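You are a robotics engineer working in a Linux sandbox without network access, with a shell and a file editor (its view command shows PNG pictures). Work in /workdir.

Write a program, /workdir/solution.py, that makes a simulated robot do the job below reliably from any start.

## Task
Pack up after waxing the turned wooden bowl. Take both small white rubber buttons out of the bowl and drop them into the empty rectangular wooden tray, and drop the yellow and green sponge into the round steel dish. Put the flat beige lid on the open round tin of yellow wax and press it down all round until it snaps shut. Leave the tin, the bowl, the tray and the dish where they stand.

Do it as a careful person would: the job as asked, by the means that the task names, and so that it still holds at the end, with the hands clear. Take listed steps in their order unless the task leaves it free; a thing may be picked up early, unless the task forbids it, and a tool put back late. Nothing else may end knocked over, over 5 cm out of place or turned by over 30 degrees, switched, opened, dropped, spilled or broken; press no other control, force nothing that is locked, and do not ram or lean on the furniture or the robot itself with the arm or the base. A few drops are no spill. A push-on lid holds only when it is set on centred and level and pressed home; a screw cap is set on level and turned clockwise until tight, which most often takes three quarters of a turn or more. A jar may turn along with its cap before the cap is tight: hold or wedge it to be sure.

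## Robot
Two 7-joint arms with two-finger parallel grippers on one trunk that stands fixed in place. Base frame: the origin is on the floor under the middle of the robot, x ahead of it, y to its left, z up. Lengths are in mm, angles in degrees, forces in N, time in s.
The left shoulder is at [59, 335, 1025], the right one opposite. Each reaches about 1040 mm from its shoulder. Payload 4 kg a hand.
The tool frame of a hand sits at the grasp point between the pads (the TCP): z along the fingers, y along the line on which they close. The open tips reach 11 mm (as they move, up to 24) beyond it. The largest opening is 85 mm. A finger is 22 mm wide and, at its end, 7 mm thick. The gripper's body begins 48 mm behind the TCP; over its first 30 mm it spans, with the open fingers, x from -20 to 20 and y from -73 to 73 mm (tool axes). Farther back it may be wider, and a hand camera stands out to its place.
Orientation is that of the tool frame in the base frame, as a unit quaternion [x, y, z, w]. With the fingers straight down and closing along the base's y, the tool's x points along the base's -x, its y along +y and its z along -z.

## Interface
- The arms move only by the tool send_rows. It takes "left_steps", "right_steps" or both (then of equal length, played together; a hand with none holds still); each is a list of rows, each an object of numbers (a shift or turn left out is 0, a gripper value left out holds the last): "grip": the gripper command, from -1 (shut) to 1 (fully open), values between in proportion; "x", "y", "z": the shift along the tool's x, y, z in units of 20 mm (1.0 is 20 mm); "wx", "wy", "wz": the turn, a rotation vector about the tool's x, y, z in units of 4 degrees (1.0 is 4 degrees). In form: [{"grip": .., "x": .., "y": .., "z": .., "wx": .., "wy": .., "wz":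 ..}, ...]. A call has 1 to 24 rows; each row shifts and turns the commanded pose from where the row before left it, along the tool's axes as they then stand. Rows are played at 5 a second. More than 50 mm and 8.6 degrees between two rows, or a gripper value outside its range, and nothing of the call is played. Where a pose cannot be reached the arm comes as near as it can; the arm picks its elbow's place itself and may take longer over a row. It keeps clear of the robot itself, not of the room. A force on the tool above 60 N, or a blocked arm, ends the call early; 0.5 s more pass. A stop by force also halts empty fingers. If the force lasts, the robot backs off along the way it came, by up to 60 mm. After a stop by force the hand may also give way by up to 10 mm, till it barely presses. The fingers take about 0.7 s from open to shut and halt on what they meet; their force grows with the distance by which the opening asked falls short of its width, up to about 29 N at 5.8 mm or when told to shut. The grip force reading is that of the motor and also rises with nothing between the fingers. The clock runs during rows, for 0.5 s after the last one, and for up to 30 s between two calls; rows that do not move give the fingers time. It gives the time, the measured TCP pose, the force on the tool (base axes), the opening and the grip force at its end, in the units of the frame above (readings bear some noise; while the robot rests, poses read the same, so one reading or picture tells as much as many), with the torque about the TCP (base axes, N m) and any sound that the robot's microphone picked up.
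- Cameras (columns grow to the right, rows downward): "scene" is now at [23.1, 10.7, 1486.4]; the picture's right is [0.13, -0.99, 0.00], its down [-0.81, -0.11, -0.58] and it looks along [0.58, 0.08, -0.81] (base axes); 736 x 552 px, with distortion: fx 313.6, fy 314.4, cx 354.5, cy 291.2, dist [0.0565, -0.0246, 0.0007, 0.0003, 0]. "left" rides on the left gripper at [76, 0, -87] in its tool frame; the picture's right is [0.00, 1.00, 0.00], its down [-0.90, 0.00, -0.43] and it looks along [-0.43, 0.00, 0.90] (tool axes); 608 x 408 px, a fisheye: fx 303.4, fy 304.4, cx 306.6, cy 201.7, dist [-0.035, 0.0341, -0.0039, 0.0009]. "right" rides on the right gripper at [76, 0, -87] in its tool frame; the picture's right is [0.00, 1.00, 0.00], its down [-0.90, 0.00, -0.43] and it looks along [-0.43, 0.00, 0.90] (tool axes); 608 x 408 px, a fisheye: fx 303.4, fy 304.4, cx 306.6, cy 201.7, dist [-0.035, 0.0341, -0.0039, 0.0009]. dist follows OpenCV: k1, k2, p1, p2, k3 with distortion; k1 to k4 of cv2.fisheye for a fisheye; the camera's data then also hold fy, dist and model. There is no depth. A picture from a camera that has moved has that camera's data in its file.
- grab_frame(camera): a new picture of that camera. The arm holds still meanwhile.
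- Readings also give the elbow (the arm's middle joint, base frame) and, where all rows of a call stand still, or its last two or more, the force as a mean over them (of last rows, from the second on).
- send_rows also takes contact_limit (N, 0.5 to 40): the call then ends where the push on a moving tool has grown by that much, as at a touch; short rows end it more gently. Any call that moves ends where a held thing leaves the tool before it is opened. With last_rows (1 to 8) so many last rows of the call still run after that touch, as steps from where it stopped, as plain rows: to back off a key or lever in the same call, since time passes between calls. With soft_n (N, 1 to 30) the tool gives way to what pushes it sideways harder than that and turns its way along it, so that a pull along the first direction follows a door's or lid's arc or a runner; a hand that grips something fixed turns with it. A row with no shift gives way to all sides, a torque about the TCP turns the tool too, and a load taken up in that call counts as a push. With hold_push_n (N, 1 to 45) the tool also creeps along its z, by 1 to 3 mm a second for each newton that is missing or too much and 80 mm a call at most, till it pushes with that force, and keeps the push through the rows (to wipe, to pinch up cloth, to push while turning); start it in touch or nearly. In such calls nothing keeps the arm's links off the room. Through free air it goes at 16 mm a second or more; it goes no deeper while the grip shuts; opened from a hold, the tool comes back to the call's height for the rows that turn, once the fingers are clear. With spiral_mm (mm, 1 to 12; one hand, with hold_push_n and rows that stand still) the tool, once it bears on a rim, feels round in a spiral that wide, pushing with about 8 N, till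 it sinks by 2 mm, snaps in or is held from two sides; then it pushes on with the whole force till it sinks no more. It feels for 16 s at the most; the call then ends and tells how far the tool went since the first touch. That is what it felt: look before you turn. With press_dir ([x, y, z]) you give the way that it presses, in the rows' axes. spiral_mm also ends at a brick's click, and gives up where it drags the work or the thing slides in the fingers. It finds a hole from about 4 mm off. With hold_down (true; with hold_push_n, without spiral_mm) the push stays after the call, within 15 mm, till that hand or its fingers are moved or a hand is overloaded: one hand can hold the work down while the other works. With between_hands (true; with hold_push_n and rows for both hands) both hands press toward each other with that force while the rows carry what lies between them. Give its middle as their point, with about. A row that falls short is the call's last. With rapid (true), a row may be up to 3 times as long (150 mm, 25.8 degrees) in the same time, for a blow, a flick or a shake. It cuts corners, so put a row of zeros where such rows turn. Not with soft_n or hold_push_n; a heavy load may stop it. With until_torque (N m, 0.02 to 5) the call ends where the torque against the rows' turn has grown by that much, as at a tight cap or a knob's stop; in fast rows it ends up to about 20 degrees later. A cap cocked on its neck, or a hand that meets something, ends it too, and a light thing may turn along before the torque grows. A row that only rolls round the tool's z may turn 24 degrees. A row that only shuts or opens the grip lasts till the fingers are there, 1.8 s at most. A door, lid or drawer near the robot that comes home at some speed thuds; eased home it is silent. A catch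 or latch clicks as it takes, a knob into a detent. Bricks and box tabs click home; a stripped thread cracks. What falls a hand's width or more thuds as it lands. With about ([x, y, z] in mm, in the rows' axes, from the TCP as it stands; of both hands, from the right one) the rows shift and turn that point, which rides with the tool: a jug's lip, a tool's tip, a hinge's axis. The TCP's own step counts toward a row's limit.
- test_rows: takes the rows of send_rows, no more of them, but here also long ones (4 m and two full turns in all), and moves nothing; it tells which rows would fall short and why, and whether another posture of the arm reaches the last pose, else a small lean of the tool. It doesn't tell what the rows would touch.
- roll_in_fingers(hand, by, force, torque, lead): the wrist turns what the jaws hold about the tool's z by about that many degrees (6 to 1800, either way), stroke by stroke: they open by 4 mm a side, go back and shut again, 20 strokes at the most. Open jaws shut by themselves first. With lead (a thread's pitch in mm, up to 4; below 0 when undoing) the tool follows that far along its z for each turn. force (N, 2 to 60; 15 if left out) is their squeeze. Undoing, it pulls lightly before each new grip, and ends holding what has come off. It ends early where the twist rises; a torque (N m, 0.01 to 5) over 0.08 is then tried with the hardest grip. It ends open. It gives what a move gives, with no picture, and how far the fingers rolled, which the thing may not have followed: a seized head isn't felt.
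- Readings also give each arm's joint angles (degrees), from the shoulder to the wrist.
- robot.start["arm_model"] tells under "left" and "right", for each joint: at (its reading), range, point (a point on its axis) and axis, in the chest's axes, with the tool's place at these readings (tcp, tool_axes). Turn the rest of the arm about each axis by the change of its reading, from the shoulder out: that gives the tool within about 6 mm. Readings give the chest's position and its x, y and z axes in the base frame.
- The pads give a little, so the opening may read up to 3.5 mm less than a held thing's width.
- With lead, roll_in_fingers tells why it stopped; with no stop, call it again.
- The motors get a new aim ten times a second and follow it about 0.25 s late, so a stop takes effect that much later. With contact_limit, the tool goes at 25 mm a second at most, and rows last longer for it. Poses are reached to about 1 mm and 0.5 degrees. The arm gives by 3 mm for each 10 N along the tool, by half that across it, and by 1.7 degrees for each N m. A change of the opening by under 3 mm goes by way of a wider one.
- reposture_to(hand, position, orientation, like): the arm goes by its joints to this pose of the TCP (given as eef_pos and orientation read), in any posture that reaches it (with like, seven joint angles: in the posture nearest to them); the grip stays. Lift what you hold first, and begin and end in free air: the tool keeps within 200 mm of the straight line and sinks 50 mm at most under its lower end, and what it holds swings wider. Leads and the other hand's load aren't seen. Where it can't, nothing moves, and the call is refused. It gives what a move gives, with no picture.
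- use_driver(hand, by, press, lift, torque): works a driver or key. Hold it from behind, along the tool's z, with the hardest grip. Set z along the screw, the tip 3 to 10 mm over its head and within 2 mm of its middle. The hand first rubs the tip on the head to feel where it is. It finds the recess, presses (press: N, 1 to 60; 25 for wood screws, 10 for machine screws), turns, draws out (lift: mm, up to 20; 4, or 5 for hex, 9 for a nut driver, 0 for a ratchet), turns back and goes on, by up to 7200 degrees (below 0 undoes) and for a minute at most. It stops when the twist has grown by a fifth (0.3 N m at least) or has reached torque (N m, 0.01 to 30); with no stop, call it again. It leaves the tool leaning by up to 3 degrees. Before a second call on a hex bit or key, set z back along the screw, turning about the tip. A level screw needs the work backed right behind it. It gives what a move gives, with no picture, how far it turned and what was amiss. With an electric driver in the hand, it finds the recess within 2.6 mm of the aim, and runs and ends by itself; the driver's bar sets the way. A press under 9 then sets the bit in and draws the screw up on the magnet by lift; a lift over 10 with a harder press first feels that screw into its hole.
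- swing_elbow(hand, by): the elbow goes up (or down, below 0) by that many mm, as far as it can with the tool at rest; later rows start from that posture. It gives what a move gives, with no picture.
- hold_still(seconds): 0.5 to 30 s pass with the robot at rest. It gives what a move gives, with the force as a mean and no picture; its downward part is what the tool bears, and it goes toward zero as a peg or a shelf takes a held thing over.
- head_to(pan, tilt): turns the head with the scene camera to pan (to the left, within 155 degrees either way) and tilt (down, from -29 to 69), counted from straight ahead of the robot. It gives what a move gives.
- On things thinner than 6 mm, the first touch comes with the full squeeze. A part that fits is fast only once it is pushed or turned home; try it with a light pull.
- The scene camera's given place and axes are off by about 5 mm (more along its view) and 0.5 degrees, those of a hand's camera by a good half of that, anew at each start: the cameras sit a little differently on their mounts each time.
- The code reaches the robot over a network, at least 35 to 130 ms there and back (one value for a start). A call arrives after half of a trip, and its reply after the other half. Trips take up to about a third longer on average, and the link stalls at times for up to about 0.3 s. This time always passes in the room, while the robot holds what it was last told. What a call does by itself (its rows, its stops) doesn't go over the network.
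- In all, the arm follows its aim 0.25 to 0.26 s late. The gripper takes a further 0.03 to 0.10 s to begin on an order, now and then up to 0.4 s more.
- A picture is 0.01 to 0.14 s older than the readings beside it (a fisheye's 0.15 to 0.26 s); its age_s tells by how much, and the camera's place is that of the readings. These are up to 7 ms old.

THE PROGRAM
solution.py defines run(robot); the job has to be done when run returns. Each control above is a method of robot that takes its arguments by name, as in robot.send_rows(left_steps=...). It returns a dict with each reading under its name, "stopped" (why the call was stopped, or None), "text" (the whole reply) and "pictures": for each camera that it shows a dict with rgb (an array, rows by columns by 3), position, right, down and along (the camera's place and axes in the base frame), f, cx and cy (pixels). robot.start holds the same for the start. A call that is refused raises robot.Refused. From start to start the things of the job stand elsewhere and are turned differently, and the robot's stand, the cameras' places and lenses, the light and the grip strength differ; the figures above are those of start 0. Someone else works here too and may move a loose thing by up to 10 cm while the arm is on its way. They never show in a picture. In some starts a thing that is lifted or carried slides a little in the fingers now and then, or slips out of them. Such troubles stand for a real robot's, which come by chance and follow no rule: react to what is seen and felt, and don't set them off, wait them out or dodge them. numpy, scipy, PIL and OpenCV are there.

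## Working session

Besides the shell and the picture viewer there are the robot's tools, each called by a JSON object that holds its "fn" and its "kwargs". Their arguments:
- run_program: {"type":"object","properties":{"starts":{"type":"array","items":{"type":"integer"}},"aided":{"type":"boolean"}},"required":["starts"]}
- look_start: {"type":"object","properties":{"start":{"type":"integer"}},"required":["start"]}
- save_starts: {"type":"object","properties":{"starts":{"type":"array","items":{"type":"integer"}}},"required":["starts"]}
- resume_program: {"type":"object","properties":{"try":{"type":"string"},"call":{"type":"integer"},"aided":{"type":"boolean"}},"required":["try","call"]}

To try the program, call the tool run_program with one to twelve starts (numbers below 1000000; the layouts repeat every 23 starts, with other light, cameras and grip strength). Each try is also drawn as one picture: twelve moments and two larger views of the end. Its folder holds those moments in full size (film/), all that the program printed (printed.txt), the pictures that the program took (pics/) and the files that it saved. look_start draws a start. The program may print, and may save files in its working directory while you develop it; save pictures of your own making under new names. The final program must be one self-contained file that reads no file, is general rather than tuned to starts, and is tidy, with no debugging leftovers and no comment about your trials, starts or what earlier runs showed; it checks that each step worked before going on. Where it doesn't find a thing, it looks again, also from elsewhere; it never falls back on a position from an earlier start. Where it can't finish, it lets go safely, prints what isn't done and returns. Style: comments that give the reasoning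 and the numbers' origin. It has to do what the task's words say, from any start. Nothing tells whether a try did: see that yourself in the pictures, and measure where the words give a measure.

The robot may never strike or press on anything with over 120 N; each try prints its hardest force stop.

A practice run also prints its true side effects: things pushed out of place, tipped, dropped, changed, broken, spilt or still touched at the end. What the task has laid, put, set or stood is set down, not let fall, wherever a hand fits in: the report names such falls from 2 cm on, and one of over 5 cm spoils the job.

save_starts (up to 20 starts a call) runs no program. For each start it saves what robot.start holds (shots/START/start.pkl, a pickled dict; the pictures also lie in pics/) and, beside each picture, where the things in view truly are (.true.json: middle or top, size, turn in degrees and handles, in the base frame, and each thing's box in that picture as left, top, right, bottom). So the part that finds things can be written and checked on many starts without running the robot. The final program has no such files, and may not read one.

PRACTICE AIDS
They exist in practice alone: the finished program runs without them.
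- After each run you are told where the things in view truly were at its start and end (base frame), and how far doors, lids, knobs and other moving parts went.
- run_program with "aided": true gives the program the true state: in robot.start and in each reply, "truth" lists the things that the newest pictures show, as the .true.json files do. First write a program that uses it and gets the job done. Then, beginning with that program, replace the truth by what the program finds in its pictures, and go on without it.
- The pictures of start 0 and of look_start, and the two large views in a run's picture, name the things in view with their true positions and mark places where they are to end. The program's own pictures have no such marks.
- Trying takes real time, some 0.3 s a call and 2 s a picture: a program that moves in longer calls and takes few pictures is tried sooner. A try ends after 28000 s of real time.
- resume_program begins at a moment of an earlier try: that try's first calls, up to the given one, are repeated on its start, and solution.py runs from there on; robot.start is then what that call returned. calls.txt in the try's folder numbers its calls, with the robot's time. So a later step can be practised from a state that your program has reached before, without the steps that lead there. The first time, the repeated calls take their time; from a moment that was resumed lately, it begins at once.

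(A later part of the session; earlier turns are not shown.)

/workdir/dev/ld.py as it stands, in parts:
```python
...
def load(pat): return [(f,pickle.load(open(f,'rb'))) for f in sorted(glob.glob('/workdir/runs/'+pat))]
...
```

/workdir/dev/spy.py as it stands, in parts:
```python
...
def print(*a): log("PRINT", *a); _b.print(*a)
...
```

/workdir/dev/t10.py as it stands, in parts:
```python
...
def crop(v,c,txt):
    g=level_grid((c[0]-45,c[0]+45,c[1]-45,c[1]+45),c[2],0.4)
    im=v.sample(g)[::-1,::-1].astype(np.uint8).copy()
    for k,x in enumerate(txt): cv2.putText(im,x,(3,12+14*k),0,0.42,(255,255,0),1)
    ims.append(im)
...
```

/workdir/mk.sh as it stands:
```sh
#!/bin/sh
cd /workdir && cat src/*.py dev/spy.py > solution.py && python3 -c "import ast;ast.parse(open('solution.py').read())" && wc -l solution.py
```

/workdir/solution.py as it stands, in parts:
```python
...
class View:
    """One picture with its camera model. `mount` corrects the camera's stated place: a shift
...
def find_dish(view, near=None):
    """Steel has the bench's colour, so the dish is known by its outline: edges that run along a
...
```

{"fn": "run_program", "kwargs": {"starts": [120,121,122,123,124,125,126,127,128,129,130,131]}}

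```text
start 120: the program ran to its end; ended at 365 s after 256 calls; force stops 0; side effects: none; picture: runs/040_start120/film.png
truly, at the start (base frame, mm): tin of beeswax polish middle [628.0, -96.0, 927.0], turned -147.0 degrees; rubber gripping button middle [728.0, 180.0, 874.0], turned -90.0 degrees; button tray middle [692.0, 447.0, 863.0], turned -1.0 degrees; rubber gripping button middle [772.0, 180.0, 874.0], turned -90.0 degrees; waxing sponge middle [750.0, 132.0, 870.0]; steel parts dish middle [830.0, -120.0, 873.0], turned -90.0 degrees; drilled plywood strip middle [600.0, -550.0, 858.0], turned -90.0 degrees; turned cherry bowl middle [750.0, 150.0, 882.0], turned -90.0 degrees; cherry bowl blank middle [630.0, -100.0, 882.0], turned -90.0 degrees
truly, at the end (base frame, mm): tin of beeswax polish middle [626.0, -95.0, 927.0], turned -147.0 degrees; rubber gripping button middle [658.0, 447.0, 872.0], turned -6.0 degrees; button tray middle [692.0, 447.0, 863.0], turned -1.0 degrees; rubber gripping button middle [718.0, 452.0, 872.0], turned 12.0 degrees; waxing sponge middle [854.0, -138.0, 867.0]; steel parts dish middle [830.0, -120.0, 873.0], turned -90.0 degrees; drilled plywood strip middle [600.0, -550.0, 858.0], turned -90.0 degrees
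truly, parts that move: tool drawer slides from 0 (shut) to 330 (open) mm: 0 at the start, 0 to 0 on the way, 0 at the end; third plywood jaw slides from 0 (shut) to 18 (open) mm: 0 at the start, 0 to 0 on the way, 0 at the end; fourth plywood jaw slides from 0 (shut) to 18 (open) mm: -0 at the start, -0 to -0 on the way, -0 at the end; press ram slides from 0 (shut) to 29 (open) mm: 0 at the start, 0 to 0 on the way, 0 at the end; second plywood jaw slides from 0 (shut) to 18 (open) mm: 0 at the start, 0 to 0 on the way, 0 at the end; first plywood jaw slides from 0 (shut) to 18 (open) mm: 0 at the start, 0 to 0 on the way, 0 at the end; fixings drawer slides from 0 (shut) to 330 (open) mm: 0 at the start, 0 to 0 on the way, 0 at the end; drill table slides from 0 (shut) to 32 (open) mm: 0 at the start, 0 to 0 on the way, 0 at the end

start 121: the program ran to its end; ended at 343 s after 235 calls; force stops 0; side effects: none; picture: runs/040_start121/film.png
truly, at the start (base frame, mm): tin of beeswax polish middle [650.0, -146.0, 927.0], turned -10.0 degrees; rubber gripping button middle [728.0, 130.0, 874.0], turned -90.0 degrees; button tray middle [691.0, 347.0, 863.0], turned 21.0 degrees; rubber gripping button middle [772.0, 130.0, 874.0], turned -90.0 degrees; waxing sponge middle [750.0, 82.0, 870.0]; steel parts dish middle [818.0, -197.0, 873.0], turned 83.0 degrees; cherry bowl blank middle [630.0, -150.0, 882.0], turned -90.0 degrees; wax tin lid middle [580.0, -340.0, 855.0], turned -90.0 degrees
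truly, at the end (base frame, mm): tin of beeswax polish middle [649.0, -143.0, 927.0], turned -8.0 degrees; rubber gripping button middle [662.0, 336.0, 872.0], turned -13.0 degrees; button tray middle [691.0, 347.0, 863.0], turned 21.0 degrees; rubber gripping button middle [720.0, 358.0, 872.0], turned -2.0 degrees; waxing sponge middle [815.0, -198.0, 867.0]; steel parts dish middle [818.0, -197.0, 873.0], turned 83.0 degrees; drilled plywood strip middle [600.0, -600.0, 858.0], turned -90.0 degrees
truly, parts that move: tool drawer slides from 0 (shut) to 330 (open) mm: 0 at the start, 0 to 0 on the way, 0 at the end; third plywood jaw slides from 0 (shut) to 18 (open) mm: 0 at the start, 0 to 0 on the way, 0 at the end; fourth plywood jaw slides from 0 (shut) to 18 (open) mm: -0 at the start, -0 to -0 on the way, -0 at the end; press ram slides from 0 (shut) to 29 (open) mm: 0 at the start, 0 to 0 on the way, 0 at the end; second plywood jaw slides from 0 (shut) to 18 (open) mm: 0 at the start, 0 to 0 on the way, 0 at the end; fixings drawer slides from 0 (shut) to 330 (open) mm: 0 at the start, 0 to 0 on the way, 0 at the end; drill table slides from 0 (shut) to 32 (open) mm: 0 at the start, 0 to 0 on the way, 0 at the end; drill stop button slides from 0 (shut) to 3 (open) mm: -0 at the start, -0 to -0 on the way, -0 at the end

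start 122: the program ran to its end; ended at 388 s after 243 calls; force stops 0; side effects: none; picture: runs/040_start122/film.png
truly, at the start (base frame, mm): tin of beeswax polish middle [601.0, -139.0, 927.0], turned 73.0 degrees; rubber gripping button middle [678.0, 130.0, 874.0], turned -90.0 degrees; button tray middle [559.0, 512.0, 863.0], turned 49.0 degrees; rubber gripping button middle [722.0, 130.0, 874.0], turned -90.0 degrees; waxing sponge middle [700.0, 82.0, 870.0]; steel parts dish middle [780.0, -170.0, 873.0], turned -90.0 degrees; cherry bowl blank middle [580.0, -150.0, 882.0], turned -90.0 degrees; wax tin lid middle [530.0, -340.0, 855.0], turned -90.0 degrees; turned cherry bowl middle [700.0, 100.0, 882.0], turned -90.0 degrees
truly, at the end (base frame, mm): tin of beeswax polish middle [600.0, -142.0, 927.0], turned 73.0 degrees; rubber gripping button middle [537.0, 491.0, 872.0], turned -1.0 degrees; button tray middle [559.0, 512.0, 863.0], turned 49.0 degrees; rubber gripping button middle [575.0, 535.0, 872.0], turned 28.0 degrees; waxing sponge middle [776.0, -172.0, 867.0]; steel parts dish middle [780.0, -170.0, 873.0], turned -90.0 degrees; drilled plywood strip middle [550.0, -600.0, 858.0], turned -90.0 degrees
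truly, parts that move: tool drawer slides from 0 (shut) to 330 (open) mm: 0 at the start, 0 to 0 on the way, 0 at the end; third plywood jaw slides from 0 (shut) to 18 (open) mm: 0 at the start, 0 to 0 on the way, 0 at the end; fourth plywood jaw slides from 0 (shut) to 18 (open) mm: -0 at the start, -0 to -0 on the way, -0 at the end; press ram slides from 0 (shut) to 29 (open) mm: 0 at the start, 0 to 0 on the way, 0 at the end; second plywood jaw slides from 0 (shut) to 18 (open) mm: 0 at the start, 0 to 0 on the way, 0 at the end; first plywood jaw slides from 0 (shut) to 18 (open) mm: 0 at the start, 0 to 0 on the way, 0 at the end; fixings drawer slides from 0 (shut) to 330 (open) mm: 0 at the start, 0 to 0 on the way, 0 at the end; drill table slides from 0 (shut) to 32 (open) mm: 0 at the start, 0 to 0 on the way, 0 at the end

start 123: the program ran to its end; ended at 355 s after 243 calls; force stops 0; side effects: none; picture: runs/040_start123/film.png
truly, at the start (base frame, mm): tin of beeswax polish middle [654.0, -157.0, 927.0], turned 162.0 degrees; rubber gripping button middle [728.0, 130.0, 874.0], turned -90.0 degrees; button tray middle [559.0, 380.0, 863.0], turned 70.0 degrees; rubber gripping button middle [772.0, 130.0, 874.0], turned -90.0 degrees; waxing sponge middle [750.0, 82.0, 870.0]; steel parts dish middle [812.0, -211.0, 873.0], turned -95.0 degrees; drilled plywood strip middle [600.0, -600.0, 858.0], turned -90.0 degrees; wax tin lid middle [580.0, -340.0, 855.0], turned -90.0 degrees; turned cherry bowl middle [750.0, 100.0, 882.0], turned -90.0 degrees
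truly, at the end (base frame, mm): tin of beeswax polish middle [654.0, -158.0, 927.0], turned 162.0 degrees; rubber gripping button middle [547.0, 350.0, 872.0], turned -1.0 degrees; button tray middle [559.0, 380.0, 863.0], turned 70.0 degrees; rubber gripping button middle [568.0, 408.0, 872.0], turned -4.0 degrees; waxing sponge middle [813.0, -212.0, 867.0]; steel parts dish middle [812.0, -211.0, 873.0], turned -95.0 degrees; drilled plywood strip middle [600.0, -600.0, 858.0], turned -90.0 degrees
truly, parts that move: tool drawer slides from 0 (shut) to 330 (open) mm: 0 at the start, 0 to 0 on the way, 0 at the end; third plywood jaw slides from 0 (shut) to 18 (open) mm: 0 at the start, 0 to 0 on the way, 0 at the end; fourth plywood jaw slides from 0 (shut) to 18 (open) mm: -0 at the start, -0 to -0 on the way, -0 at the end; press ram slides from 0 (shut) to 29 (open) mm: 0 at the start, 0 to 0 on the way, 0 at the end; second plywood jaw slides from 0 (shut) to 18 (open) mm: 0 at the start, 0 to 0 on the way, 0 at the end; first plywood jaw slides from 0 (shut) to 18 (open) mm: 0 at the start, 0 to 0 on the way, 0 at the end; fixings drawer slides from 0 (shut) to 330 (open) mm: 0 at the start, 0 to 0 on the way, 0 at the end; slotted anvil plate turns from 0 (shut) to 270 (open) degrees: 0 at the start, 0 to 0 on the way, 0 at the end

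start 124: the program ran to its end; ended at 373 s after 248 calls; force stops 0; side effects: none; picture: runs/040_start124/film.png
truly, at the start (base frame, mm): tin of beeswax polish middle [596.0, -142.0, 927.0], turned 62.0 degrees; rubber gripping button middle [678.0, 130.0, 874.0], turned -90.0 degrees; button tray middle [607.0, 406.0, 863.0], turned 96.0 degrees; rubber gripping button middle [722.0, 130.0, 874.0], turned -90.0 degrees; waxing sponge middle [700.0, 82.0, 870.0]; steel parts dish middle [765.0, -149.0, 873.0], turned 165.0 degrees; drilled plywood strip middle [550.0, -600.0, 858.0], turned -90.0 degrees; turned cherry bowl middle [700.0, 100.0, 882.0], turned -90.0 degrees; wax tin lid middle [530.0, -340.0, 855.0], turned -90.0 degrees
truly, at the end (base frame, mm): tin of beeswax polish middle [595.0, -139.0, 927.0], turned 63.0 degrees; rubber gripping button middle [607.0, 377.0, 872.0], turned -11.0 degrees; button tray middle [607.0, 406.0, 863.0], turned 96.0 degrees; rubber gripping button middle [600.0, 438.0, 872.0], turned 28.0 degrees; waxing sponge middle [771.0, -147.0, 867.0]; steel parts dish middle [765.0, -149.0, 873.0], turned 165.0 degrees; drilled plywood strip middle [550.0, -600.0, 858.0], turned -90.0 degrees
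truly, parts that move: tool drawer slides from 0 (shut) to 330 (open) mm: 0 at the start, 0 to 0 on the way, 0 at the end; third plywood jaw slides from 0 (shut) to 18 (open) mm: 0 at the start, 0 to 0 on the way, 0 at the end; fourth plywood jaw slides from 0 (shut) to 18 (open) mm: -0 at the start, -0 to -0 on the way, -0 at the end; press ram slides from 0 (shut) to 29 (open) mm: 0 at the start, 0 to 0 on the way, 0 at the end; second plywood jaw slides from 0 (shut) to 18 (open) mm: 0 at the start, 0 to 0 on the way, 0 at the end; first plywood jaw slides from 0 (shut) to 18 (open) mm: 0 at the start, 0 to 0 on the way, 0 at the end; fixings drawer slides from 0 (shut) to 330 (open) mm: 0 at the start, 0 to 0 on the way, 0 at the end; drill table slides from 0 (shut) to 32 (open) mm: 0 at the start, 0 to 0 on the way, 0 at the end

start 125: the program ran to its end; ended at 386 s after 255 calls; force stops 0; side effects: none; picture: runs/040_start125/film.png
truly, at the start (base frame, mm): tin of beeswax polish middle [675.0, -82.0, 927.0], turned -27.0 degrees; rubber gripping button middle [778.0, 180.0, 874.0], turned -90.0 degrees; button tray middle [603.0, 400.0, 863.0], turned 83.0 degrees; rubber gripping button middle [822.0, 180.0, 874.0], turned -90.0 degrees; waxing sponge middle [800.0, 132.0, 870.0]; steel parts dish middle [882.0, -151.0, 873.0], turned 179.0 degrees; cherry bowl blank middle [680.0, -100.0, 882.0], turned -90.0 degrees; wax tin lid middle [630.0, -290.0, 855.0], turned -90.0 degrees; turned cherry bowl middle [800.0, 150.0, 882.0], turned -90.0 degrees
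truly, at the end (base frame, mm): tin of beeswax polish middle [674.0, -85.0, 927.0], turned -27.0 degrees; rubber gripping button middle [598.0, 371.0, 872.0], turned -14.0 degrees; button tray middle [603.0, 400.0, 863.0], turned 83.0 degrees; rubber gripping button middle [589.0, 418.0, 864.0], turned -18.0 degrees; waxing sponge middle [881.0, -150.0, 867.0]; steel parts dish middle [882.0, -151.0, 873.0], turned 179.0 degrees; drilled plywood strip middle [650.0, -550.0, 858.0], turned -90.0 degrees
truly, parts that move: tool drawer slides from 0 (shut) to 330 (open) mm: 0 at the start, 0 to 0 on the way, 0 at the end; third plywood jaw slides from 0 (shut) to 18 (open) mm: 0 at the start, 0 to 0 on the way, 0 at the end; fourth plywood jaw slides from 0 (shut) to 18 (open) mm: -0 at the start, -0 to -0 on the way, -0 at the end; second plywood jaw slides from 0 (shut) to 18 (open) mm: 0 at the start, 0 to 0 on the way, 0 at the end; first plywood jaw slides from 0 (shut) to 18 (open) mm: 0 at the start, 0 to 0 on the way, 0 at the end; fixings drawer slides from 0 (shut) to 330 (open) mm: 0 at the start, 0 to 0 on the way, 0 at the end; press ram slides from 0 (shut) to 29 (open) mm: 0 at the start, 0 to 0 on the way, 0 at the end; finishing drawer slides from 0 (shut) to 330 (open) mm: 0 at the start, 0 to 0 on the way, 0 at the end

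start 126: the program ran to its end; ended at 365 s after 244 calls; force stops 0; side effects: none; picture: runs/040_start126/film.png
truly, at the start (base frame, mm): tin of beeswax polish middle [611.0, -138.0, 927.0], turned 85.0 degrees; rubber gripping button middle [728.0, 130.0, 874.0], turned -90.0 degrees; button tray middle [596.0, 416.0, 863.0], turned 106.0 degrees; rubber gripping button middle [772.0, 130.0, 874.0], turned -90.0 degrees; waxing sponge middle [750.0, 82.0, 870.0]; steel parts dish middle [812.0, -180.0, 873.0], turned 84.0 degrees; cherry bowl blank middle [630.0, -150.0, 882.0], turned -90.0 degrees; wax tin lid middle [580.0, -340.0, 855.0], turned -90.0 degrees
truly, at the end (base frame, mm): tin of beeswax polish middle [610.0, -136.0, 927.0], turned 85.0 degrees; rubber gripping button middle [601.0, 387.0, 872.0], turned -5.0 degrees; button tray middle [597.0, 416.0, 863.0], turned 106.0 degrees; rubber gripping button middle [587.0, 448.0, 872.0], turned 7.0 degrees; waxing sponge middle [813.0, -181.0, 867.0]; steel parts dish middle [812.0, -180.0, 873.0], turned 84.0 degrees; drilled plywood strip middle [600.0, -600.0, 858.0], turned -90.0 degrees
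truly, parts that move: tool drawer slides from 0 (shut) to 330 (open) mm: 0 at the start, 0 to 0 on the way, 0 at the end; third plywood jaw slides from 0 (shut) to 18 (open) mm: 0 at the start, 0 to 0 on the way, 0 at the end; fourth plywood jaw slides from 0 (shut) to 18 (open) mm: -0 at the start, -0 to -0 on the way, -0 at the end; second plywood jaw slides from 0 (shut) to 18 (open) mm: 0 at the start, 0 to 0 on the way, 0 at the end; first plywood jaw slides from 0 (shut) to 18 (open) mm: 0 at the start, 0 to 0 on the way, 0 at the end; fixings drawer slides from 0 (shut) to 330 (open) mm: 0 at the start, 0 to 0 on the way, 0 at the end; drill table slides from 0 (shut) to 32 (open) mm: 0 at the start, 0 to 0 on the way, 0 at the end; drill stop button slides from 0 (shut) to 3 (open) mm: -0 at the start, -0 to -0 on the way, -0 at the end

start 127: the program ran to its end; ended at 352 s after 244 calls; force stops 0; side effects: none; picture: runs/040_start127/film.png
truly, at the start (base frame, mm): tin of beeswax polish middle [634.0, -201.0, 927.0], turned -138.0 degrees; rubber gripping button middle [728.0, 80.0, 874.0], turned -90.0 degrees; button tray middle [616.0, 362.0, 863.0], turned -82.0 degrees; rubber gripping button middle [772.0, 80.0, 874.0], turned -90.0 degrees; waxing sponge middle [750.0, 32.0, 870.0]; steel parts dish middle [836.0, -154.0, 873.0], turned -1.0 degrees
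truly, at the end (base frame, mm): tin of beeswax polish middle [636.0, -199.0, 927.0], turned -138.0 degrees; rubber gripping button middle [618.0, 333.0, 872.0], turned -9.0 degrees; button tray middle [616.0, 362.0, 863.0], turned -82.0 degrees; rubber gripping button middle [614.0, 394.0, 872.0], turned 5.0 degrees; waxing sponge middle [836.0, -153.0, 867.0]; steel parts dish middle [836.0, -154.0, 873.0], turned -1.0 degrees; drilled plywood strip middle [600.0, -650.0, 858.0], turned -90.0 degrees
truly, parts that move: tool drawer slides from 0 (shut) to 330 (open) mm: 0 at the start, 0 to 0 on the way, 0 at the end; third plywood jaw slides from 0 (shut) to 18 (open) mm: 0 at the start, 0 to 0 on the way, 0 at the end; fourth plywood jaw slides from 0 (shut) to 18 (open) mm: -0 at the start, -0 to -0 on the way, -0 at the end; press ram slides from 0 (shut) to 29 (open) mm: 0 at the start, 0 to 0 on the way, 0 at the end; second plywood jaw slides from 0 (shut) to 18 (open) mm: 0 at the start, 0 to 0 on the way, 0 at the end; first plywood jaw slides from 0 (shut) to 18 (open) mm: 0 at the start, 0 to 0 on the way, 0 at the end; fixings drawer slides from 0 (shut) to 330 (open) mm: 0 at the start, 0 to 0 on the way, 0 at the end; drill stop button slides from 0 (shut) to 3 (open) mm: -0 at the start, -0 to -0 on the way, -0 at the end

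start 128: the program ran to its end; ended at 364 s after 252 calls; force stops 0; side effects: none; picture: runs/040_start128/film.png
truly, at the start (base frame, mm): tin of beeswax polish middle [555.0, -150.0, 927.0], turned -90.0 degrees; rubber gripping button middle [678.0, 130.0, 874.0], turned -90.0 degrees; button tray middle [627.0, 354.0, 863.0], turned -104.0 degrees; rubber gripping button middle [722.0, 130.0, 874.0], turned -90.0 degrees; waxing sponge middle [700.0, 82.0, 870.0]; steel parts dish middle [780.0, -170.0, 873.0], turned -90.0 degrees; drilled plywood strip middle [550.0, -600.0, 858.0], turned -90.0 degrees; wax tin lid middle [530.0, -340.0, 855.0], turned -90.0 degrees
truly, at the end (base frame, mm): tin of beeswax polish middle [556.0, -151.0, 927.0], turned -90.0 degrees; rubber gripping button middle [620.0, 323.0, 872.0], turned -21.0 degrees; button tray middle [627.0, 354.0, 863.0], turned -104.0 degrees; rubber gripping button middle [632.0, 382.0, 872.0], turned 21.0 degrees; waxing sponge middle [783.0, -169.0, 867.0]; steel parts dish middle [780.0, -170.0, 873.0], turned -90.0 degrees; drilled plywood strip middle [550.0, -600.0, 858.0], turned -90.0 degrees
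truly, parts that move: tool drawer slides from 0 (shut) to 330 (open) mm: 0 at the start, 0 to 0 on the way, 0 at the end; third plywood jaw slides from 0 (shut) to 18 (open) mm: 0 at the start, 0 to 0 on the way, 0 at the end; fourth plywood jaw slides from 0 (shut) to 18 (open) mm: -0 at the start, -0 to -0 on the way, -0 at the end; second plywood jaw slides from 0 (shut) to 18 (open) mm: 0 at the start, 0 to 0 on the way, 0 at the end; first plywood jaw slides from 0 (shut) to 18 (open) mm: 0 at the start, 0 to 0 on the way, 0 at the end; fixings drawer slides from 0 (shut) to 330 (open) mm: 0 at the start, 0 to 0 on the way, 0 at the end; drill stop button slides from 0 (shut) to 3 (open) mm: -0 at the start, -0 to -0 on the way, -0 at the end; drill table slides from 0 (shut) to 32 (open) mm: 0 at the start, 0 to 0 on the way, 0 at the end

start 129: the program ran to its end; ended at 364 s after 249 calls; force stops 0; side effects: none; picture: runs/040_start129/film.png
truly, at the start (base frame, mm): tin of beeswax polish middle [702.0, -111.0, 927.0], turned -176.0 degrees; rubber gripping button middle [778.0, 180.0, 874.0], turned -90.0 degrees; button tray middle [584.0, 462.0, 863.0], turned 78.0 degrees; rubber gripping button middle [822.0, 180.0, 874.0], turned -90.0 degrees; waxing sponge middle [800.0, 132.0, 870.0]; steel parts dish middle [887.0, -175.0, 873.0], turned -2.0 degrees; cherry bowl blank middle [680.0, -100.0, 882.0], turned -90.0 degrees; wax tin lid middle [630.0, -290.0, 855.0], turned -90.0 degrees
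truly, at the end (base frame, mm): tin of beeswax polish middle [699.0, -112.0, 927.0], turned -176.0 degrees; rubber gripping button middle [577.0, 435.0, 872.0], turned -7.0 degrees; button tray middle [584.0, 462.0, 863.0], turned 78.0 degrees; rubber gripping button middle [574.0, 482.0, 864.0], turned -14.0 degrees; waxing sponge middle [885.0, -174.0, 867.0]; steel parts dish middle [887.0, -175.0, 873.0], turned -2.0 degrees; drilled plywood strip middle [650.0, -550.0, 858.0], turned -90.0 degrees
truly, parts that move: tool drawer slides from 0 (shut) to 330 (open) mm: 0 at the start, 0 to 0 on the way, 0 at the end; third plywood jaw slides from 0 (shut) to 18 (open) mm: 0 at the start, 0 to 0 on the way, 0 at the end; fourth plywood jaw slides from 0 (shut) to 18 (open) mm: -0 at the start, -0 to -0 on the way, -0 at the end; press ram slides from 0 (shut) to 29 (open) mm: 0 at the start, 0 to 0 on the way, 0 at the end; second plywood jaw slides from 0 (shut) to 18 (open) mm: 0 at the start, 0 to 0 on the way, 0 at the end; first plywood jaw slides from 0 (shut) to 18 (open) mm: 0 at the start, 0 to 0 on the way, 0 at the end; fixings drawer slides from 0 (shut) to 330 (open) mm: 0 at the start, 0 to 0 on the way, 0 at the end; slotted anvil plate turns from 0 (shut) to 270 (open) degrees: 0 at the start, 0 to 0 on the way, 0 at the end

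start 130: the program ran to its end; ended at 349 s after 241 calls; force stops 0; side effects: none; picture: runs/040_start130/film.png
truly, at the start (base frame, mm): tin of beeswax polish middle [643.0, -189.0, 927.0], turned -22.0 degrees; rubber gripping button middle [728.0, 80.0, 874.0], turned -90.0 degrees; button tray middle [556.0, 371.0, 863.0], turned 45.0 degrees; rubber gripping button middle [772.0, 80.0, 874.0], turned -90.0 degrees; waxing sponge middle [750.0, 32.0, 870.0]; steel parts dish middle [823.0, -231.0, 873.0], turned 14.0 degrees; cherry bowl blank middle [630.0, -200.0, 882.0], turned -90.0 degrees; wax tin lid middle [580.0, -390.0, 855.0], turned -90.0 degrees
truly, at the end (base frame, mm): tin of beeswax polish middle [641.0, -188.0, 927.0], turned -21.0 degrees; rubber gripping button middle [534.0, 352.0, 872.0], turned -17.0 degrees; button tray middle [556.0, 371.0, 863.0], turned 45.0 degrees; rubber gripping button middle [577.0, 394.0, 872.0], turned 6.0 degrees; waxing sponge middle [827.0, -231.0, 867.0]; steel parts dish middle [823.0, -231.0, 873.0], turned 14.0 degrees; drilled plywood strip middle [600.0, -650.0, 858.0], turned -90.0 degrees
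truly, parts that move: tool drawer slides from 0 (shut) to 330 (open) mm: 0 at the start, 0 to 0 on the way, 0 at the end; third plywood jaw slides from 0 (shut) to 18 (open) mm: 0 at the start, 0 to 0 on the way, 0 at the end; fourth plywood jaw slides from 0 (shut) to 18 (open) mm: -0 at the start, -0 to -0 on the way, -0 at the end; second plywood jaw slides from 0 (shut) to 18 (open) mm: 0 at the start, 0 to 0 on the way, 0 at the end; first plywood jaw slides from 0 (shut) to 18 (open) mm: 0 at the start, 0 to 0 on the way, 0 at the end; fixings drawer slides from 0 (shut) to 330 (open) mm: 0 at the start, 0 to 0 on the way, 0 at the end; press ram slides from 0 (shut) to 29 (open) mm: 0 at the start, 0 to 0 on the way, 0 at the end; slotted anvil plate turns from 0 (shut) to 270 (open) degrees: 0 at the start, 0 to 0 on the way, 0 at the end

start 131: the program ran to its end; ended at 380 s after 252 calls; force stops 0; side effects: none; picture: runs/040_start131/film.png
truly, at the start (base frame, mm): tin of beeswax polish middle [644.0, -158.0, 927.0], turned 164.0 degrees; rubber gripping button middle [728.0, 130.0, 874.0], turned -90.0 degrees; button tray middle [589.0, 441.0, 863.0], turned -93.0 degrees; rubber gripping button middle [772.0, 130.0, 874.0], turned -90.0 degrees; waxing sponge middle [750.0, 82.0, 870.0]; steel parts dish middle [819.0, -153.0, 873.0], turned 13.0 degrees; cherry bowl blank middle [630.0, -150.0, 882.0], turned -90.0 degrees; wax tin lid middle [580.0, -340.0, 855.0], turned -90.0 degrees; turned cherry bowl middle [750.0, 100.0, 882.0], turned -90.0 degrees
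truly, at the end (base frame, mm): tin of beeswax polish middle [642.0, -159.0, 927.0], turned 164.0 degrees; rubber gripping button middle [584.0, 410.0, 872.0], turned 5.0 degrees; button tray middle [589.0, 441.0, 863.0], turned -93.0 degrees; rubber gripping button middle [588.0, 471.0, 872.0], turned 10.0 degrees; waxing sponge middle [814.0, -149.0, 867.0]; steel parts dish middle [819.0, -153.0, 873.0], turned 13.0 degrees; drilled plywood strip middle [600.0, -600.0, 858.0], turned -90.0 degrees
truly, parts that move: tool drawer slides from 0 (shut) to 330 (open) mm: 0 at the start, 0 to 0 on the way, 0 at the end; fourth plywood jaw slides from 0 (shut) to 18 (open) mm: -0 at the start, -0 to -0 on the way, -0 at the end; third plywood jaw slides from 0 (shut) to 18 (open) mm: 0 at the start, 0 to 0 on the way, 0 at the end; press ram slides from 0 (shut) to 29 (open) mm: 0 at the start, 0 to 0 on the way, 0 at the end; second plywood jaw slides from 0 (shut) to 18 (open) mm: 0 at the start, 0 to 0 on the way, 0 at the end; first plywood jaw slides from 0 (shut) to 18 (open) mm: 0 at the start, 0 to 0 on the way, 0 at the end; fixings drawer slides from 0 (shut) to 330 (open) mm: 0 at the start, 0 to 0 on the way, 0 at the end; drill table slides from 0 (shut) to 32 (open) mm: 0 at the start, 0 to 0 on the way, 0 at the end
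```

```bash
cd /workdir; ls runs/040_start120 runs/040_start120/film; ls runs/040_start120/pics | tail -8; cat runs/040*/printed.txt; grep -vE "s (send_rows|hold_still|grab_frame|reposture_to|head_to|swing_elbow)$" runs/040*/calls.txt | head -20
cat > dev/endview.py <<'EOF'
import sys, glob, json, numpy as np, cv2, importlib.util
from PIL import Image, ImageDraw
spec = importlib.util.spec_from_file_location("s", "/workdir/solution.py"); s = importlib.util.module_from_spec(spec); sys.modules["s"]=s; spec.loader.exec_module(s)
runs = sorted(glob.glob(f"/workdir/runs/{sys.argv[1]}_start*"))
W, H = 304, 204
sheet = Image.new("RGB", (4 * W, ((len(runs) + 1) // 2) * H))
for i, r in enumerate(runs):
    last = sorted(glob.glob(r + "/pics/*_right.png"))[-1]
    a = Image.open(last).convert("RGB").resize((W, H))
    f = sorted(glob.glob(r + "/film/*"))
    b = Image.open([x for x in f if x.endswith((".png", ".jpg"))][-1]).convert("RGB")
    w, h = b.size
    b = b.crop((int(w*.15), int(h*.25), int(w*.8), int(h*.25) + int(w*.65*H/W))).resize((W, H))
    ImageDraw.Draw(a).text((4, 4), r[-3:], fill=(255, 255, 0))
    sheet.paste(a, ((i % 2) * 2 * W, (i // 2) * H)); sheet.paste(b, ((i % 2) * 2 * W + W, (i // 2) * H))
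sheet.save("/workdir/view/ends.png")
EOF
python3 dev/endview.py 040
```

```text
runs/040_start120:
calls.txt
film
film.png
pics
printed.txt
solution.py

runs/040_start120/film:
00_0s.png
01_26s.png
02_45s.png
03_73s.png
04_91s.png
05_117s.png
06_140s.png
07_176s.png
08_208s.png
09_261s.png
10_310s.png
11_365s.png
238_right.json
238_right.png
241_right.json
241_right.png
253_right.json
253_right.png
290_right.json
290_right.png
```

View /workdir/view/ends.png

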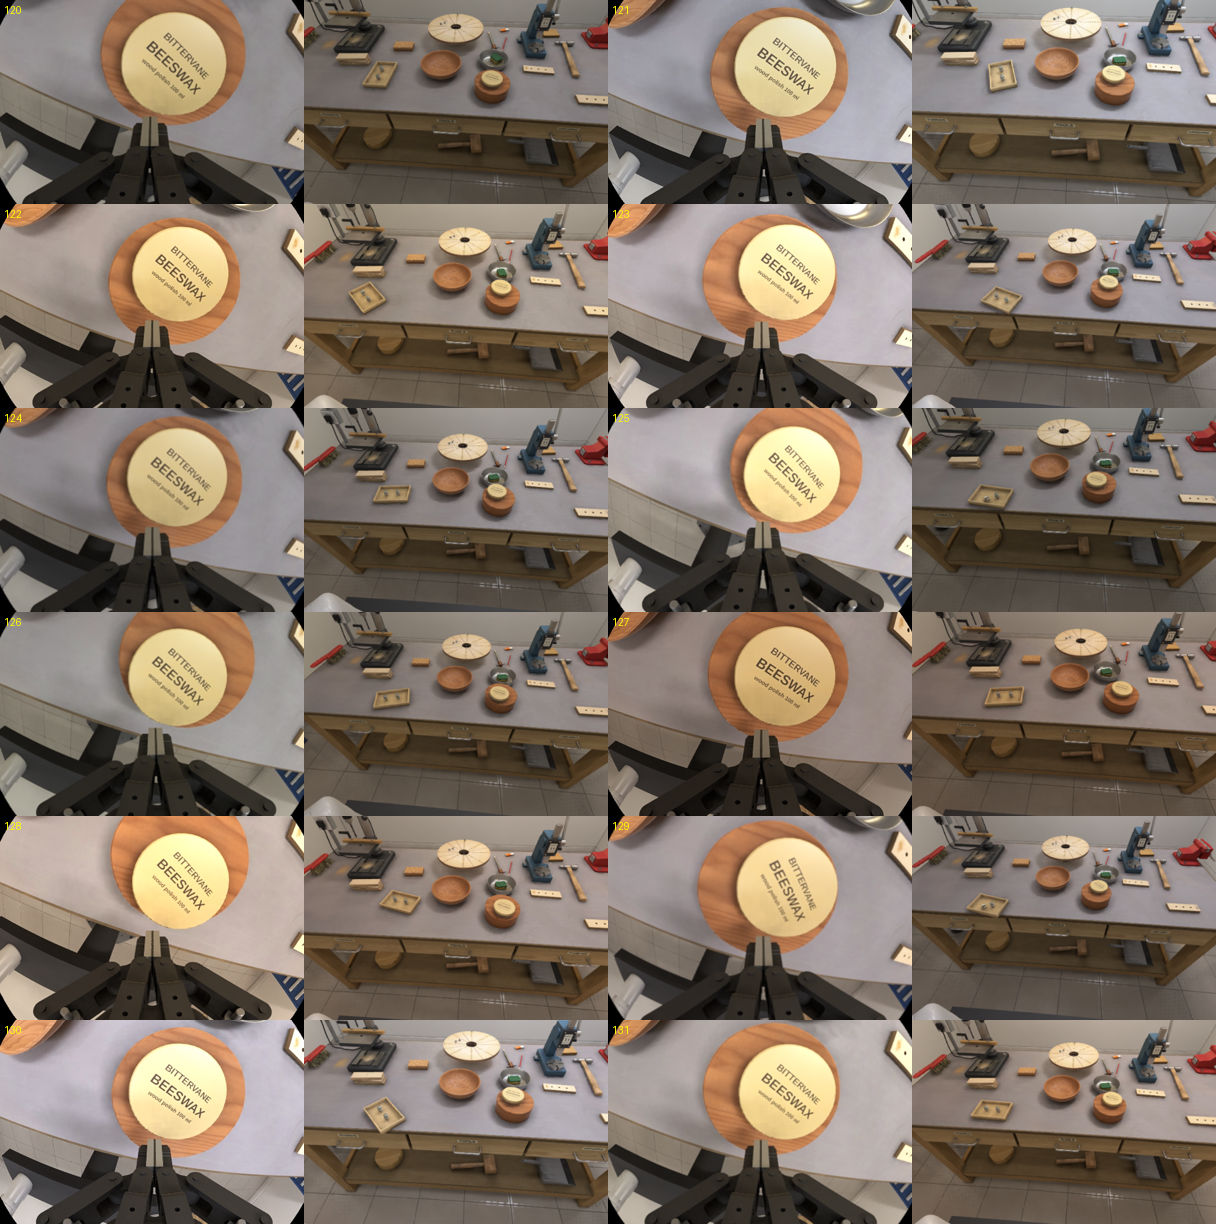

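```bash
cd /workdir && ls runs/040_start120/pics/*_right.png | xargs -n1 basename | tr '\n' ' '; python3 - <<'EOF'
import sys, glob, json, numpy as np, importlib.util
from PIL import Image, ImageDraw
spec = importlib.util.spec_from_file_location("s", "/workdir/solution.py"); s = importlib.util.module_from_spec(spec); sys.modules["s"]=s; spec.loader.exec_module(s)
fs=sorted(glob.glob('runs/040_start120/pics/*_right.png'))
fs=[f for f in fs if not f.split('/')[-1].startswith('000')][5:13]
print(); print(json.load(open(fs[0][:-3]+'json')).keys())
sheet=Image.new('RGB',(4*400,2*268))
for i,f in enumerate(fs):
    im=Image.open(f).convert('RGB'); j=json.load(open(f[:-3]+'json'))
    a=im.resize((400,268)); ImageDraw.Draw(a).text((4,4),f.split('/')[-1],fill=(255,255,0)); sheet.paste(a,((i%4)*400,(i//4)*268))
    try:
        j['rgb']=np.array(im); v=s.View(j); d=s.find_dish(v,np.array([830.,-120,895])); print(f[-13:], np.round(j['position']), d and d.at)
    except Exception as e: print('err',e)
sheet.save('view/a.png')
EOF
```

```text
000_right.png 118_right.png 122_right.png 126_right.png 131_right.png 134_right.png 139_right.png 143_right.png 158_right.png 168_right.png 172_right.png 176_right.png 180_right.png 190_right.png 200_right.png 204_right.png 207_right.png 210_right.png 214_right.png 219_right.png 222_right.png 225_right.png 229_right.png 232_right.png 235_right.png 238_right.png 241_right.png 253_right.png 290_right.png 
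dict_keys(['position', 'right', 'down', 'along', 'f', 'cx', 'cy', 'fy', 'dist', 'model', 'age_s'])
139_right.png [ 717.  126. 1160.] [ 832. -120.  895.]
143_right.png [ 750.  150. 1071.] None
158_right.png [ 803. -122. 1143.] [ 832. -116.  895.]
168_right.png [ 810. -124. 1145.] [ 832. -120.  895.]
172_right.png [ 826. -121. 1070.] [ 832. -118.  895.]
176_right.png [ 643.  -91. 1109.] None
180_right.png [ 601. -278. 1110.] None
190_right.png [ 567. -277. 1010.] None
```

View /workdir/view/a.png

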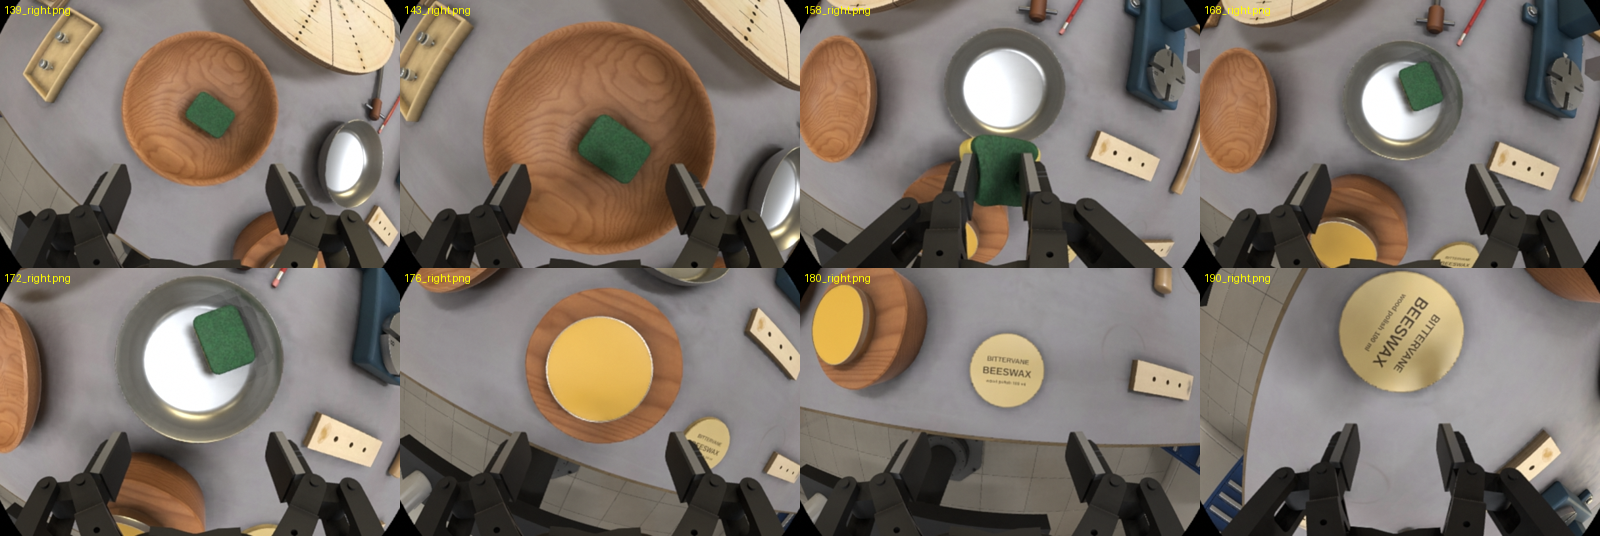

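```bash
cd /workdir && sed -n 125,150p runs/040_start120/calls.txt | tr '\n' ';'; ./mk.sh
```

```text
125 187.3 s send_rows;126 191.1 s send_rows;127 192.4 s send_rows;128 193.6 s send_rows;129 195.0 s send_rows;130 196.9 s send_rows;131 198.0 s hold_still;132 198.1 s grab_frame;133 199.4 s send_rows;134 200.4 s send_rows;135 204.2 s send_rows;136 205.4 s send_rows;137 207.2 s send_rows;138 208.3 s send_rows;139 209.5 s send_rows;140 210.5 s hold_still;141 210.6 s grab_frame;142 212.3 s send_rows;143 213.0 s send_rows;144 214.1 s hold_still;145 214.1 s grab_frame;146 215.2 s send_rows;147 217.6 s send_rows;148 218.7 s hold_still;149 218.7 s grab_frame;150 220.5 s send_rows;1456 solution.py
```

{"fn": "run_program", "kwargs": {"starts": [120], "aided": true}}

```text
start 120: the program ran to its end; ended at 376 s after 258 calls; force stops 0; side effects: none; picture: runs/041_start120/film.png
truly, at the start (base frame, mm): tin of beeswax polish middle [628.0, -96.0, 927.0], turned -147.0 degrees; rubber gripping button middle [728.0, 180.0, 874.0], turned -90.0 degrees; button tray middle [692.0, 447.0, 863.0], turned -1.0 degrees; rubber gripping button middle [772.0, 180.0, 874.0], turned -90.0 degrees; waxing sponge middle [750.0, 132.0, 870.0]; steel parts dish middle [830.0, -120.0, 873.0], turned -90.0 degrees; drilled plywood strip middle [600.0, -550.0, 858.0], turned -90.0 degrees; turned cherry bowl middle [750.0, 150.0, 882.0], turned -90.0 degrees; cherry bowl blank middle [630.0, -100.0, 882.0], turned -90.0 degrees
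truly, at the end (base frame, mm): tin of beeswax polish middle [629.0, -99.0, 927.0], turned -147.0 degrees; rubber gripping button middle [649.0, 447.0, 872.0], turned -5.0 degrees; button tray middle [692.0, 447.0, 863.0], turned -1.0 degrees; rubber gripping button middle [722.0, 451.0, 872.0], turned 12.0 degrees; waxing sponge middle [827.0, -118.0, 867.0]; steel parts dish middle [830.0, -120.0, 873.0], turned -90.0 degrees; drilled plywood strip middle [600.0, -550.0, 858.0], turned -90.0 degrees
truly, parts that move: tool drawer slides from 0 (shut) to 330 (open) mm: 0 at the start, 0 to 0 on the way, 0 at the end; third plywood jaw slides from 0 (shut) to 18 (open) mm: 0 at the start, 0 to 0 on the way, 0 at the end; fourth plywood jaw slides from 0 (shut) to 18 (open) mm: -0 at the start, -0 to -0 on the way, -0 at the end; press ram slides from 0 (shut) to 29 (open) mm: 0 at the start, 0 to 0 on the way, 0 at the end; second plywood jaw slides from 0 (shut) to 18 (open) mm: 0 at the start, 0 to 0 on the way, 0 at the end; first plywood jaw slides from 0 (shut) to 18 (open) mm: 0 at the start, 0 to 0 on the way, 0 at the end; fixings drawer slides from 0 (shut) to 330 (open) mm: 0 at the start, 0 to 0 on the way, 0 at the end; drill table slides from 0 (shut) to 32 (open) mm: 0 at the start, 0 to 0 on the way, 0 at the end
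```

```bash
cd /workdir && grep -E "gripped|set " runs/041_start120/log.txt | cut -c1-140; cat > solution.py <<'EOF'
def run(robot):
    s = robot.start
    print(s.get("stopped"), s["right_eef_pos"], s["right_grip_width"], s["right_grasp_force"], s["right_wrist_force"])
    r = robot.grab_frame(camera="right")
    print([(t["name"], t["centre"]) for t in r.get("truth") or [] if "sponge" in t["name"]])
EOF
```

```text
[70#37] gripped 18.4 37.7 [-0.6 -0.7  0.1]
[83#44] set [ 0.9 -0.8  0.1] (10.860269139764162, ([4.9, 0.9, 0. ])) 18.4 37.8
[119#70] gripped 19.3 37.9 [-0.5  0.6  0. ]
[133#78] set [0.5 0.5 0. ] (9.672401123046113, ([-1.3,  7.9,  0. ])) 19.3 37.7
[192#124] gripped 26.9 5.1 [-1.2 -0.1  3.6]
[205#132] set [-0.3 -1.   6.2] (15.758252022736688, ([28.9,  8.1,  0. ])) 26.8 3.5
```

{"fn": "resume_program", "kwargs": {"try": "040_start120", "call": 135, "aided": true}}

```text
start 120: the program ran to its end; ended at 204 s after 1 calls; force stops 0; side effects: wax pad is still touched; picture: runs/042_start120/film.png
truly, at the start (base frame, mm): tin of beeswax polish middle [628.0, -96.0, 927.0], turned -147.0 degrees; rubber gripping button middle [728.0, 180.0, 874.0], turned -90.0 degrees; button tray middle [692.0, 447.0, 863.0], turned -1.0 degrees; rubber gripping button middle [772.0, 180.0, 874.0], turned -90.0 degrees; waxing sponge middle [750.0, 132.0, 870.0]; steel parts dish middle [830.0, -120.0, 873.0], turned -90.0 degrees; drilled plywood strip middle [600.0, -550.0, 858.0], turned -90.0 degrees; turned cherry bowl middle [750.0, 150.0, 882.0], turned -90.0 degrees; cherry bowl blank middle [630.0, -100.0, 882.0], turned -90.0 degrees
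truly, at the end (base frame, mm): tin of beeswax polish middle [628.0, -96.0, 927.0], turned -147.0 degrees; rubber gripping button middle [658.0, 447.0, 872.0], turned -6.0 degrees; button tray middle [693.0, 447.0, 863.0], turned -1.0 degrees; rubber gripping button middle [718.0, 452.0, 872.0], turned 13.0 degrees; waxing sponge middle [833.0, -125.0, 868.0]; steel parts dish middle [830.0, -120.0, 873.0], turned -90.0 degrees; long chuck key middle [1046.0, -123.0, 859.0], turned -82.0 degrees; cherry bowl blank middle [630.0, -100.0, 882.0], turned -90.0 degrees; pencil middle [1020.0, -200.0, 854.0], turned -15.0 degrees; fourth plywood jaw middle [1010.0, 13.0, 935.0], slid to -0.0 (shut 0.0, open 18.0); drilled plywood strip middle [785.0, -350.0, 858.0], turned -94.0 degrees; slotted anvil plate middle [935.0, -361.0, 898.0], turned to 0.0 degrees (shut 0.0, open 270.0); turned cherry bowl middle [750.0, 150.0, 882.0], turned -90.0 degrees; third plywood jaw middle [959.0, 135.0, 935.0], slid to 0.0 (shut 0.0, open 18.0); wax tin lid middle [580.0, -290.0, 855.0], turned -90.0 degrees; scroll chuck middle [1046.0, 100.0, 879.0], turned 23.0 degrees
truly, parts that move: tool drawer slides from 0 (shut) to 330 (open) mm: 0 at the start, 0 to 0 on the way, 0 at the end; third plywood jaw slides from 0 (shut) to 18 (open) mm: 0 at the start, 0 to 0 on the way, 0 at the end; fourth plywood jaw slides from 0 (shut) to 18 (open) mm: -0 at the start, -0 to -0 on the way, -0 at the end; press ram slides from 0 (shut) to 29 (open) mm: 0 at the start, 0 to 0 on the way, 0 at the end; second plywood jaw slides from 0 (shut) to 18 (open) mm: 0 at the start, 0 to 0 on the way, 0 at the end; fixings drawer slides from 0 (shut) to 330 (open) mm: 0 at the start, 0 to 0 on the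 way, 0 at the end; drill table slides from 0 (shut) to 32 (open) mm: 0 at the start, 0 to 0 on the way, 0 at the end; drill spindle turns from 0 (shut) to 360 (open) degrees: 0 at the start, 0 to 0 on the way, 0 at the end
stopped in row 17 (right hand): the force on the tool changed by as much as was asked; the commanded pose now lies on the row's line, as far along as the tool got [821.4, -116.1, 897.8] 27.8 2.0 [0.1, 0.4, 1.6]
[('waxing sponge', [833.0, -125.0, 868.0])]
```

{"fn": "resume_program", "kwargs": {"try": "040_start120", "call": 137, "aided": true}}

```text
start 120: the program ran to its end; ended at 207 s after 1 calls; force stops 0; side effects: none; picture: runs/043_start120/film.png
truly, at the start (base frame, mm): tin of beeswax polish middle [628.0, -96.0, 927.0], turned -147.0 degrees; rubber gripping button middle [728.0, 180.0, 874.0], turned -90.0 degrees; button tray middle [692.0, 447.0, 863.0], turned -1.0 degrees; rubber gripping button middle [772.0, 180.0, 874.0], turned -90.0 degrees; waxing sponge middle [750.0, 132.0, 870.0]; steel parts dish middle [830.0, -120.0, 873.0], turned -90.0 degrees; drilled plywood strip middle [600.0, -550.0, 858.0], turned -90.0 degrees; turned cherry bowl middle [750.0, 150.0, 882.0], turned -90.0 degrees; cherry bowl blank middle [630.0, -100.0, 882.0], turned -90.0 degrees
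truly, at the end (base frame, mm): tin of beeswax polish middle [628.0, -96.0, 927.0], turned -147.0 degrees; rubber gripping button middle [658.0, 447.0, 872.0], turned -6.0 degrees; button tray middle [693.0, 447.0, 863.0], turned -1.0 degrees; rubber gripping button middle [718.0, 452.0, 872.0], turned 13.0 degrees; waxing sponge middle [818.0, -145.0, 867.0]; steel parts dish middle [830.0, -120.0, 873.0], turned -90.0 degrees; long chuck key middle [1046.0, -123.0, 859.0], turned -82.0 degrees; cherry bowl blank middle [630.0, -100.0, 882.0], turned -90.0 degrees; fourth plywood jaw middle [1010.0, 13.0, 935.0], slid to -0.0 (shut 0.0, open 18.0); pencil middle [1020.0, -200.0, 854.0], turned -15.0 degrees; drilled plywood strip middle [785.0, -350.0, 858.0], turned -94.0 degrees; press ram middle [949.0, -360.0, 1054.0], slid to 0.0 (shut 0.0, open 29.0); slotted anvil plate middle [935.0, -361.0, 898.0], turned to 0.0 degrees (shut 0.0, open 270.0); third plywood jaw middle [959.0, 135.0, 935.0], slid to 0.0 (shut 0.0, open 18.0); turned cherry bowl middle [750.0, 150.0, 882.0], turned -90.0 degrees; wax tin lid middle [580.0, -290.0, 855.0], turned -90.0 degrees
truly, parts that move: fourth plywood jaw slides from 0 (shut) to 18 (open) mm: -0 at the start, -0 to -0 on the way, -0 at the end; slotted anvil plate turns from 0 (shut) to 270 (open) degrees: 0 at the start, 0 to 0 on the way, 0 at the end; third plywood jaw slides from 0 (shut) to 18 (open) mm: 0 at the start, 0 to 0 on the way, 0 at the end; tool drawer slides from 0 (shut) to 330 (open) mm: 0 at the start, 0 to 0 on the way, 0 at the end; press ram slides from 0 (shut) to 29 (open) mm: 0 at the start, 0 to 0 on the way, 0 at the end
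None [823.6, -115.7, 999.8] 68.2 0.0 [0.3, -0.1, -0.9]
[('waxing sponge', [818.0, -145.0, 867.0])]
```

{"fn": "resume_program", "kwargs": {"try": "040_start120", "call": 136, "aided": true}}

```text
start 120: the program ran to its end; ended at 205 s after 1 calls; force stops 0; side effects: wax pad is still touched; picture: runs/044_start120/film.png
truly, at the start (base frame, mm): tin of beeswax polish middle [628.0, -96.0, 927.0], turned -147.0 degrees; rubber gripping button middle [728.0, 180.0, 874.0], turned -90.0 degrees; button tray middle [692.0, 447.0, 863.0], turned -1.0 degrees; rubber gripping button middle [772.0, 180.0, 874.0], turned -90.0 degrees; waxing sponge middle [750.0, 132.0, 870.0]; steel parts dish middle [830.0, -120.0, 873.0], turned -90.0 degrees; drilled plywood strip middle [600.0, -550.0, 858.0], turned -90.0 degrees; turned cherry bowl middle [750.0, 150.0, 882.0], turned -90.0 degrees; cherry bowl blank middle [630.0, -100.0, 882.0], turned -90.0 degrees
truly, at the end (base frame, mm): tin of beeswax polish middle [628.0, -96.0, 927.0], turned -147.0 degrees; rubber gripping button middle [658.0, 447.0, 872.0], turned -6.0 degrees; button tray middle [693.0, 447.0, 863.0], turned -1.0 degrees; rubber gripping button middle [718.0, 452.0, 872.0], turned 13.0 degrees; waxing sponge middle [833.0, -127.0, 871.0]; steel parts dish middle [830.0, -120.0, 873.0], turned -90.0 degrees; long chuck key middle [1046.0, -123.0, 859.0], turned -82.0 degrees; cherry bowl blank middle [630.0, -100.0, 882.0], turned -90.0 degrees; pencil middle [1020.0, -200.0, 854.0], turned -15.0 degrees; fourth plywood jaw middle [1010.0, 13.0, 935.0], slid to -0.0 (shut 0.0, open 18.0); drilled plywood strip middle [785.0, -350.0, 858.0], turned -94.0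 degrees; slotted anvil plate middle [935.0, -361.0, 898.0], turned to 0.0 degrees (shut 0.0, open 270.0); turned cherry bowl middle [750.0, 150.0, 882.0], turned -90.0 degrees; third plywood jaw middle [959.0, 135.0, 935.0], slid to 0.0 (shut 0.0, open 18.0); wax tin lid middle [580.0, -290.0, 855.0], turned -90.0 degrees; scroll chuck middle [1046.0, 100.0, 879.0], turned 23.0 degrees
truly, parts that move: fourth plywood jaw slides from 0 (shut) to 18 (open) mm: -0 at the start, -0 to -0 on the way, -0 at the end; slotted anvil plate turns from 0 (shut) to 270 (open) degrees: 0 at the start, 0 to 0 on the way, 0 at the end; third plywood jaw slides from 0 (shut) to 18 (open) mm: 0 at the start, 0 to 0 on the way, 0 at the end; tool drawer slides from 0 (shut) to 330 (open) mm: 0 at the start, 0 to 0 on the way, 0 at the end
None [822.2, -116.5, 897.6] 67.9 0.1 [0.2, 0.3, -0.4]
[('waxing sponge', [833.0, -127.0, 871.0])]
```

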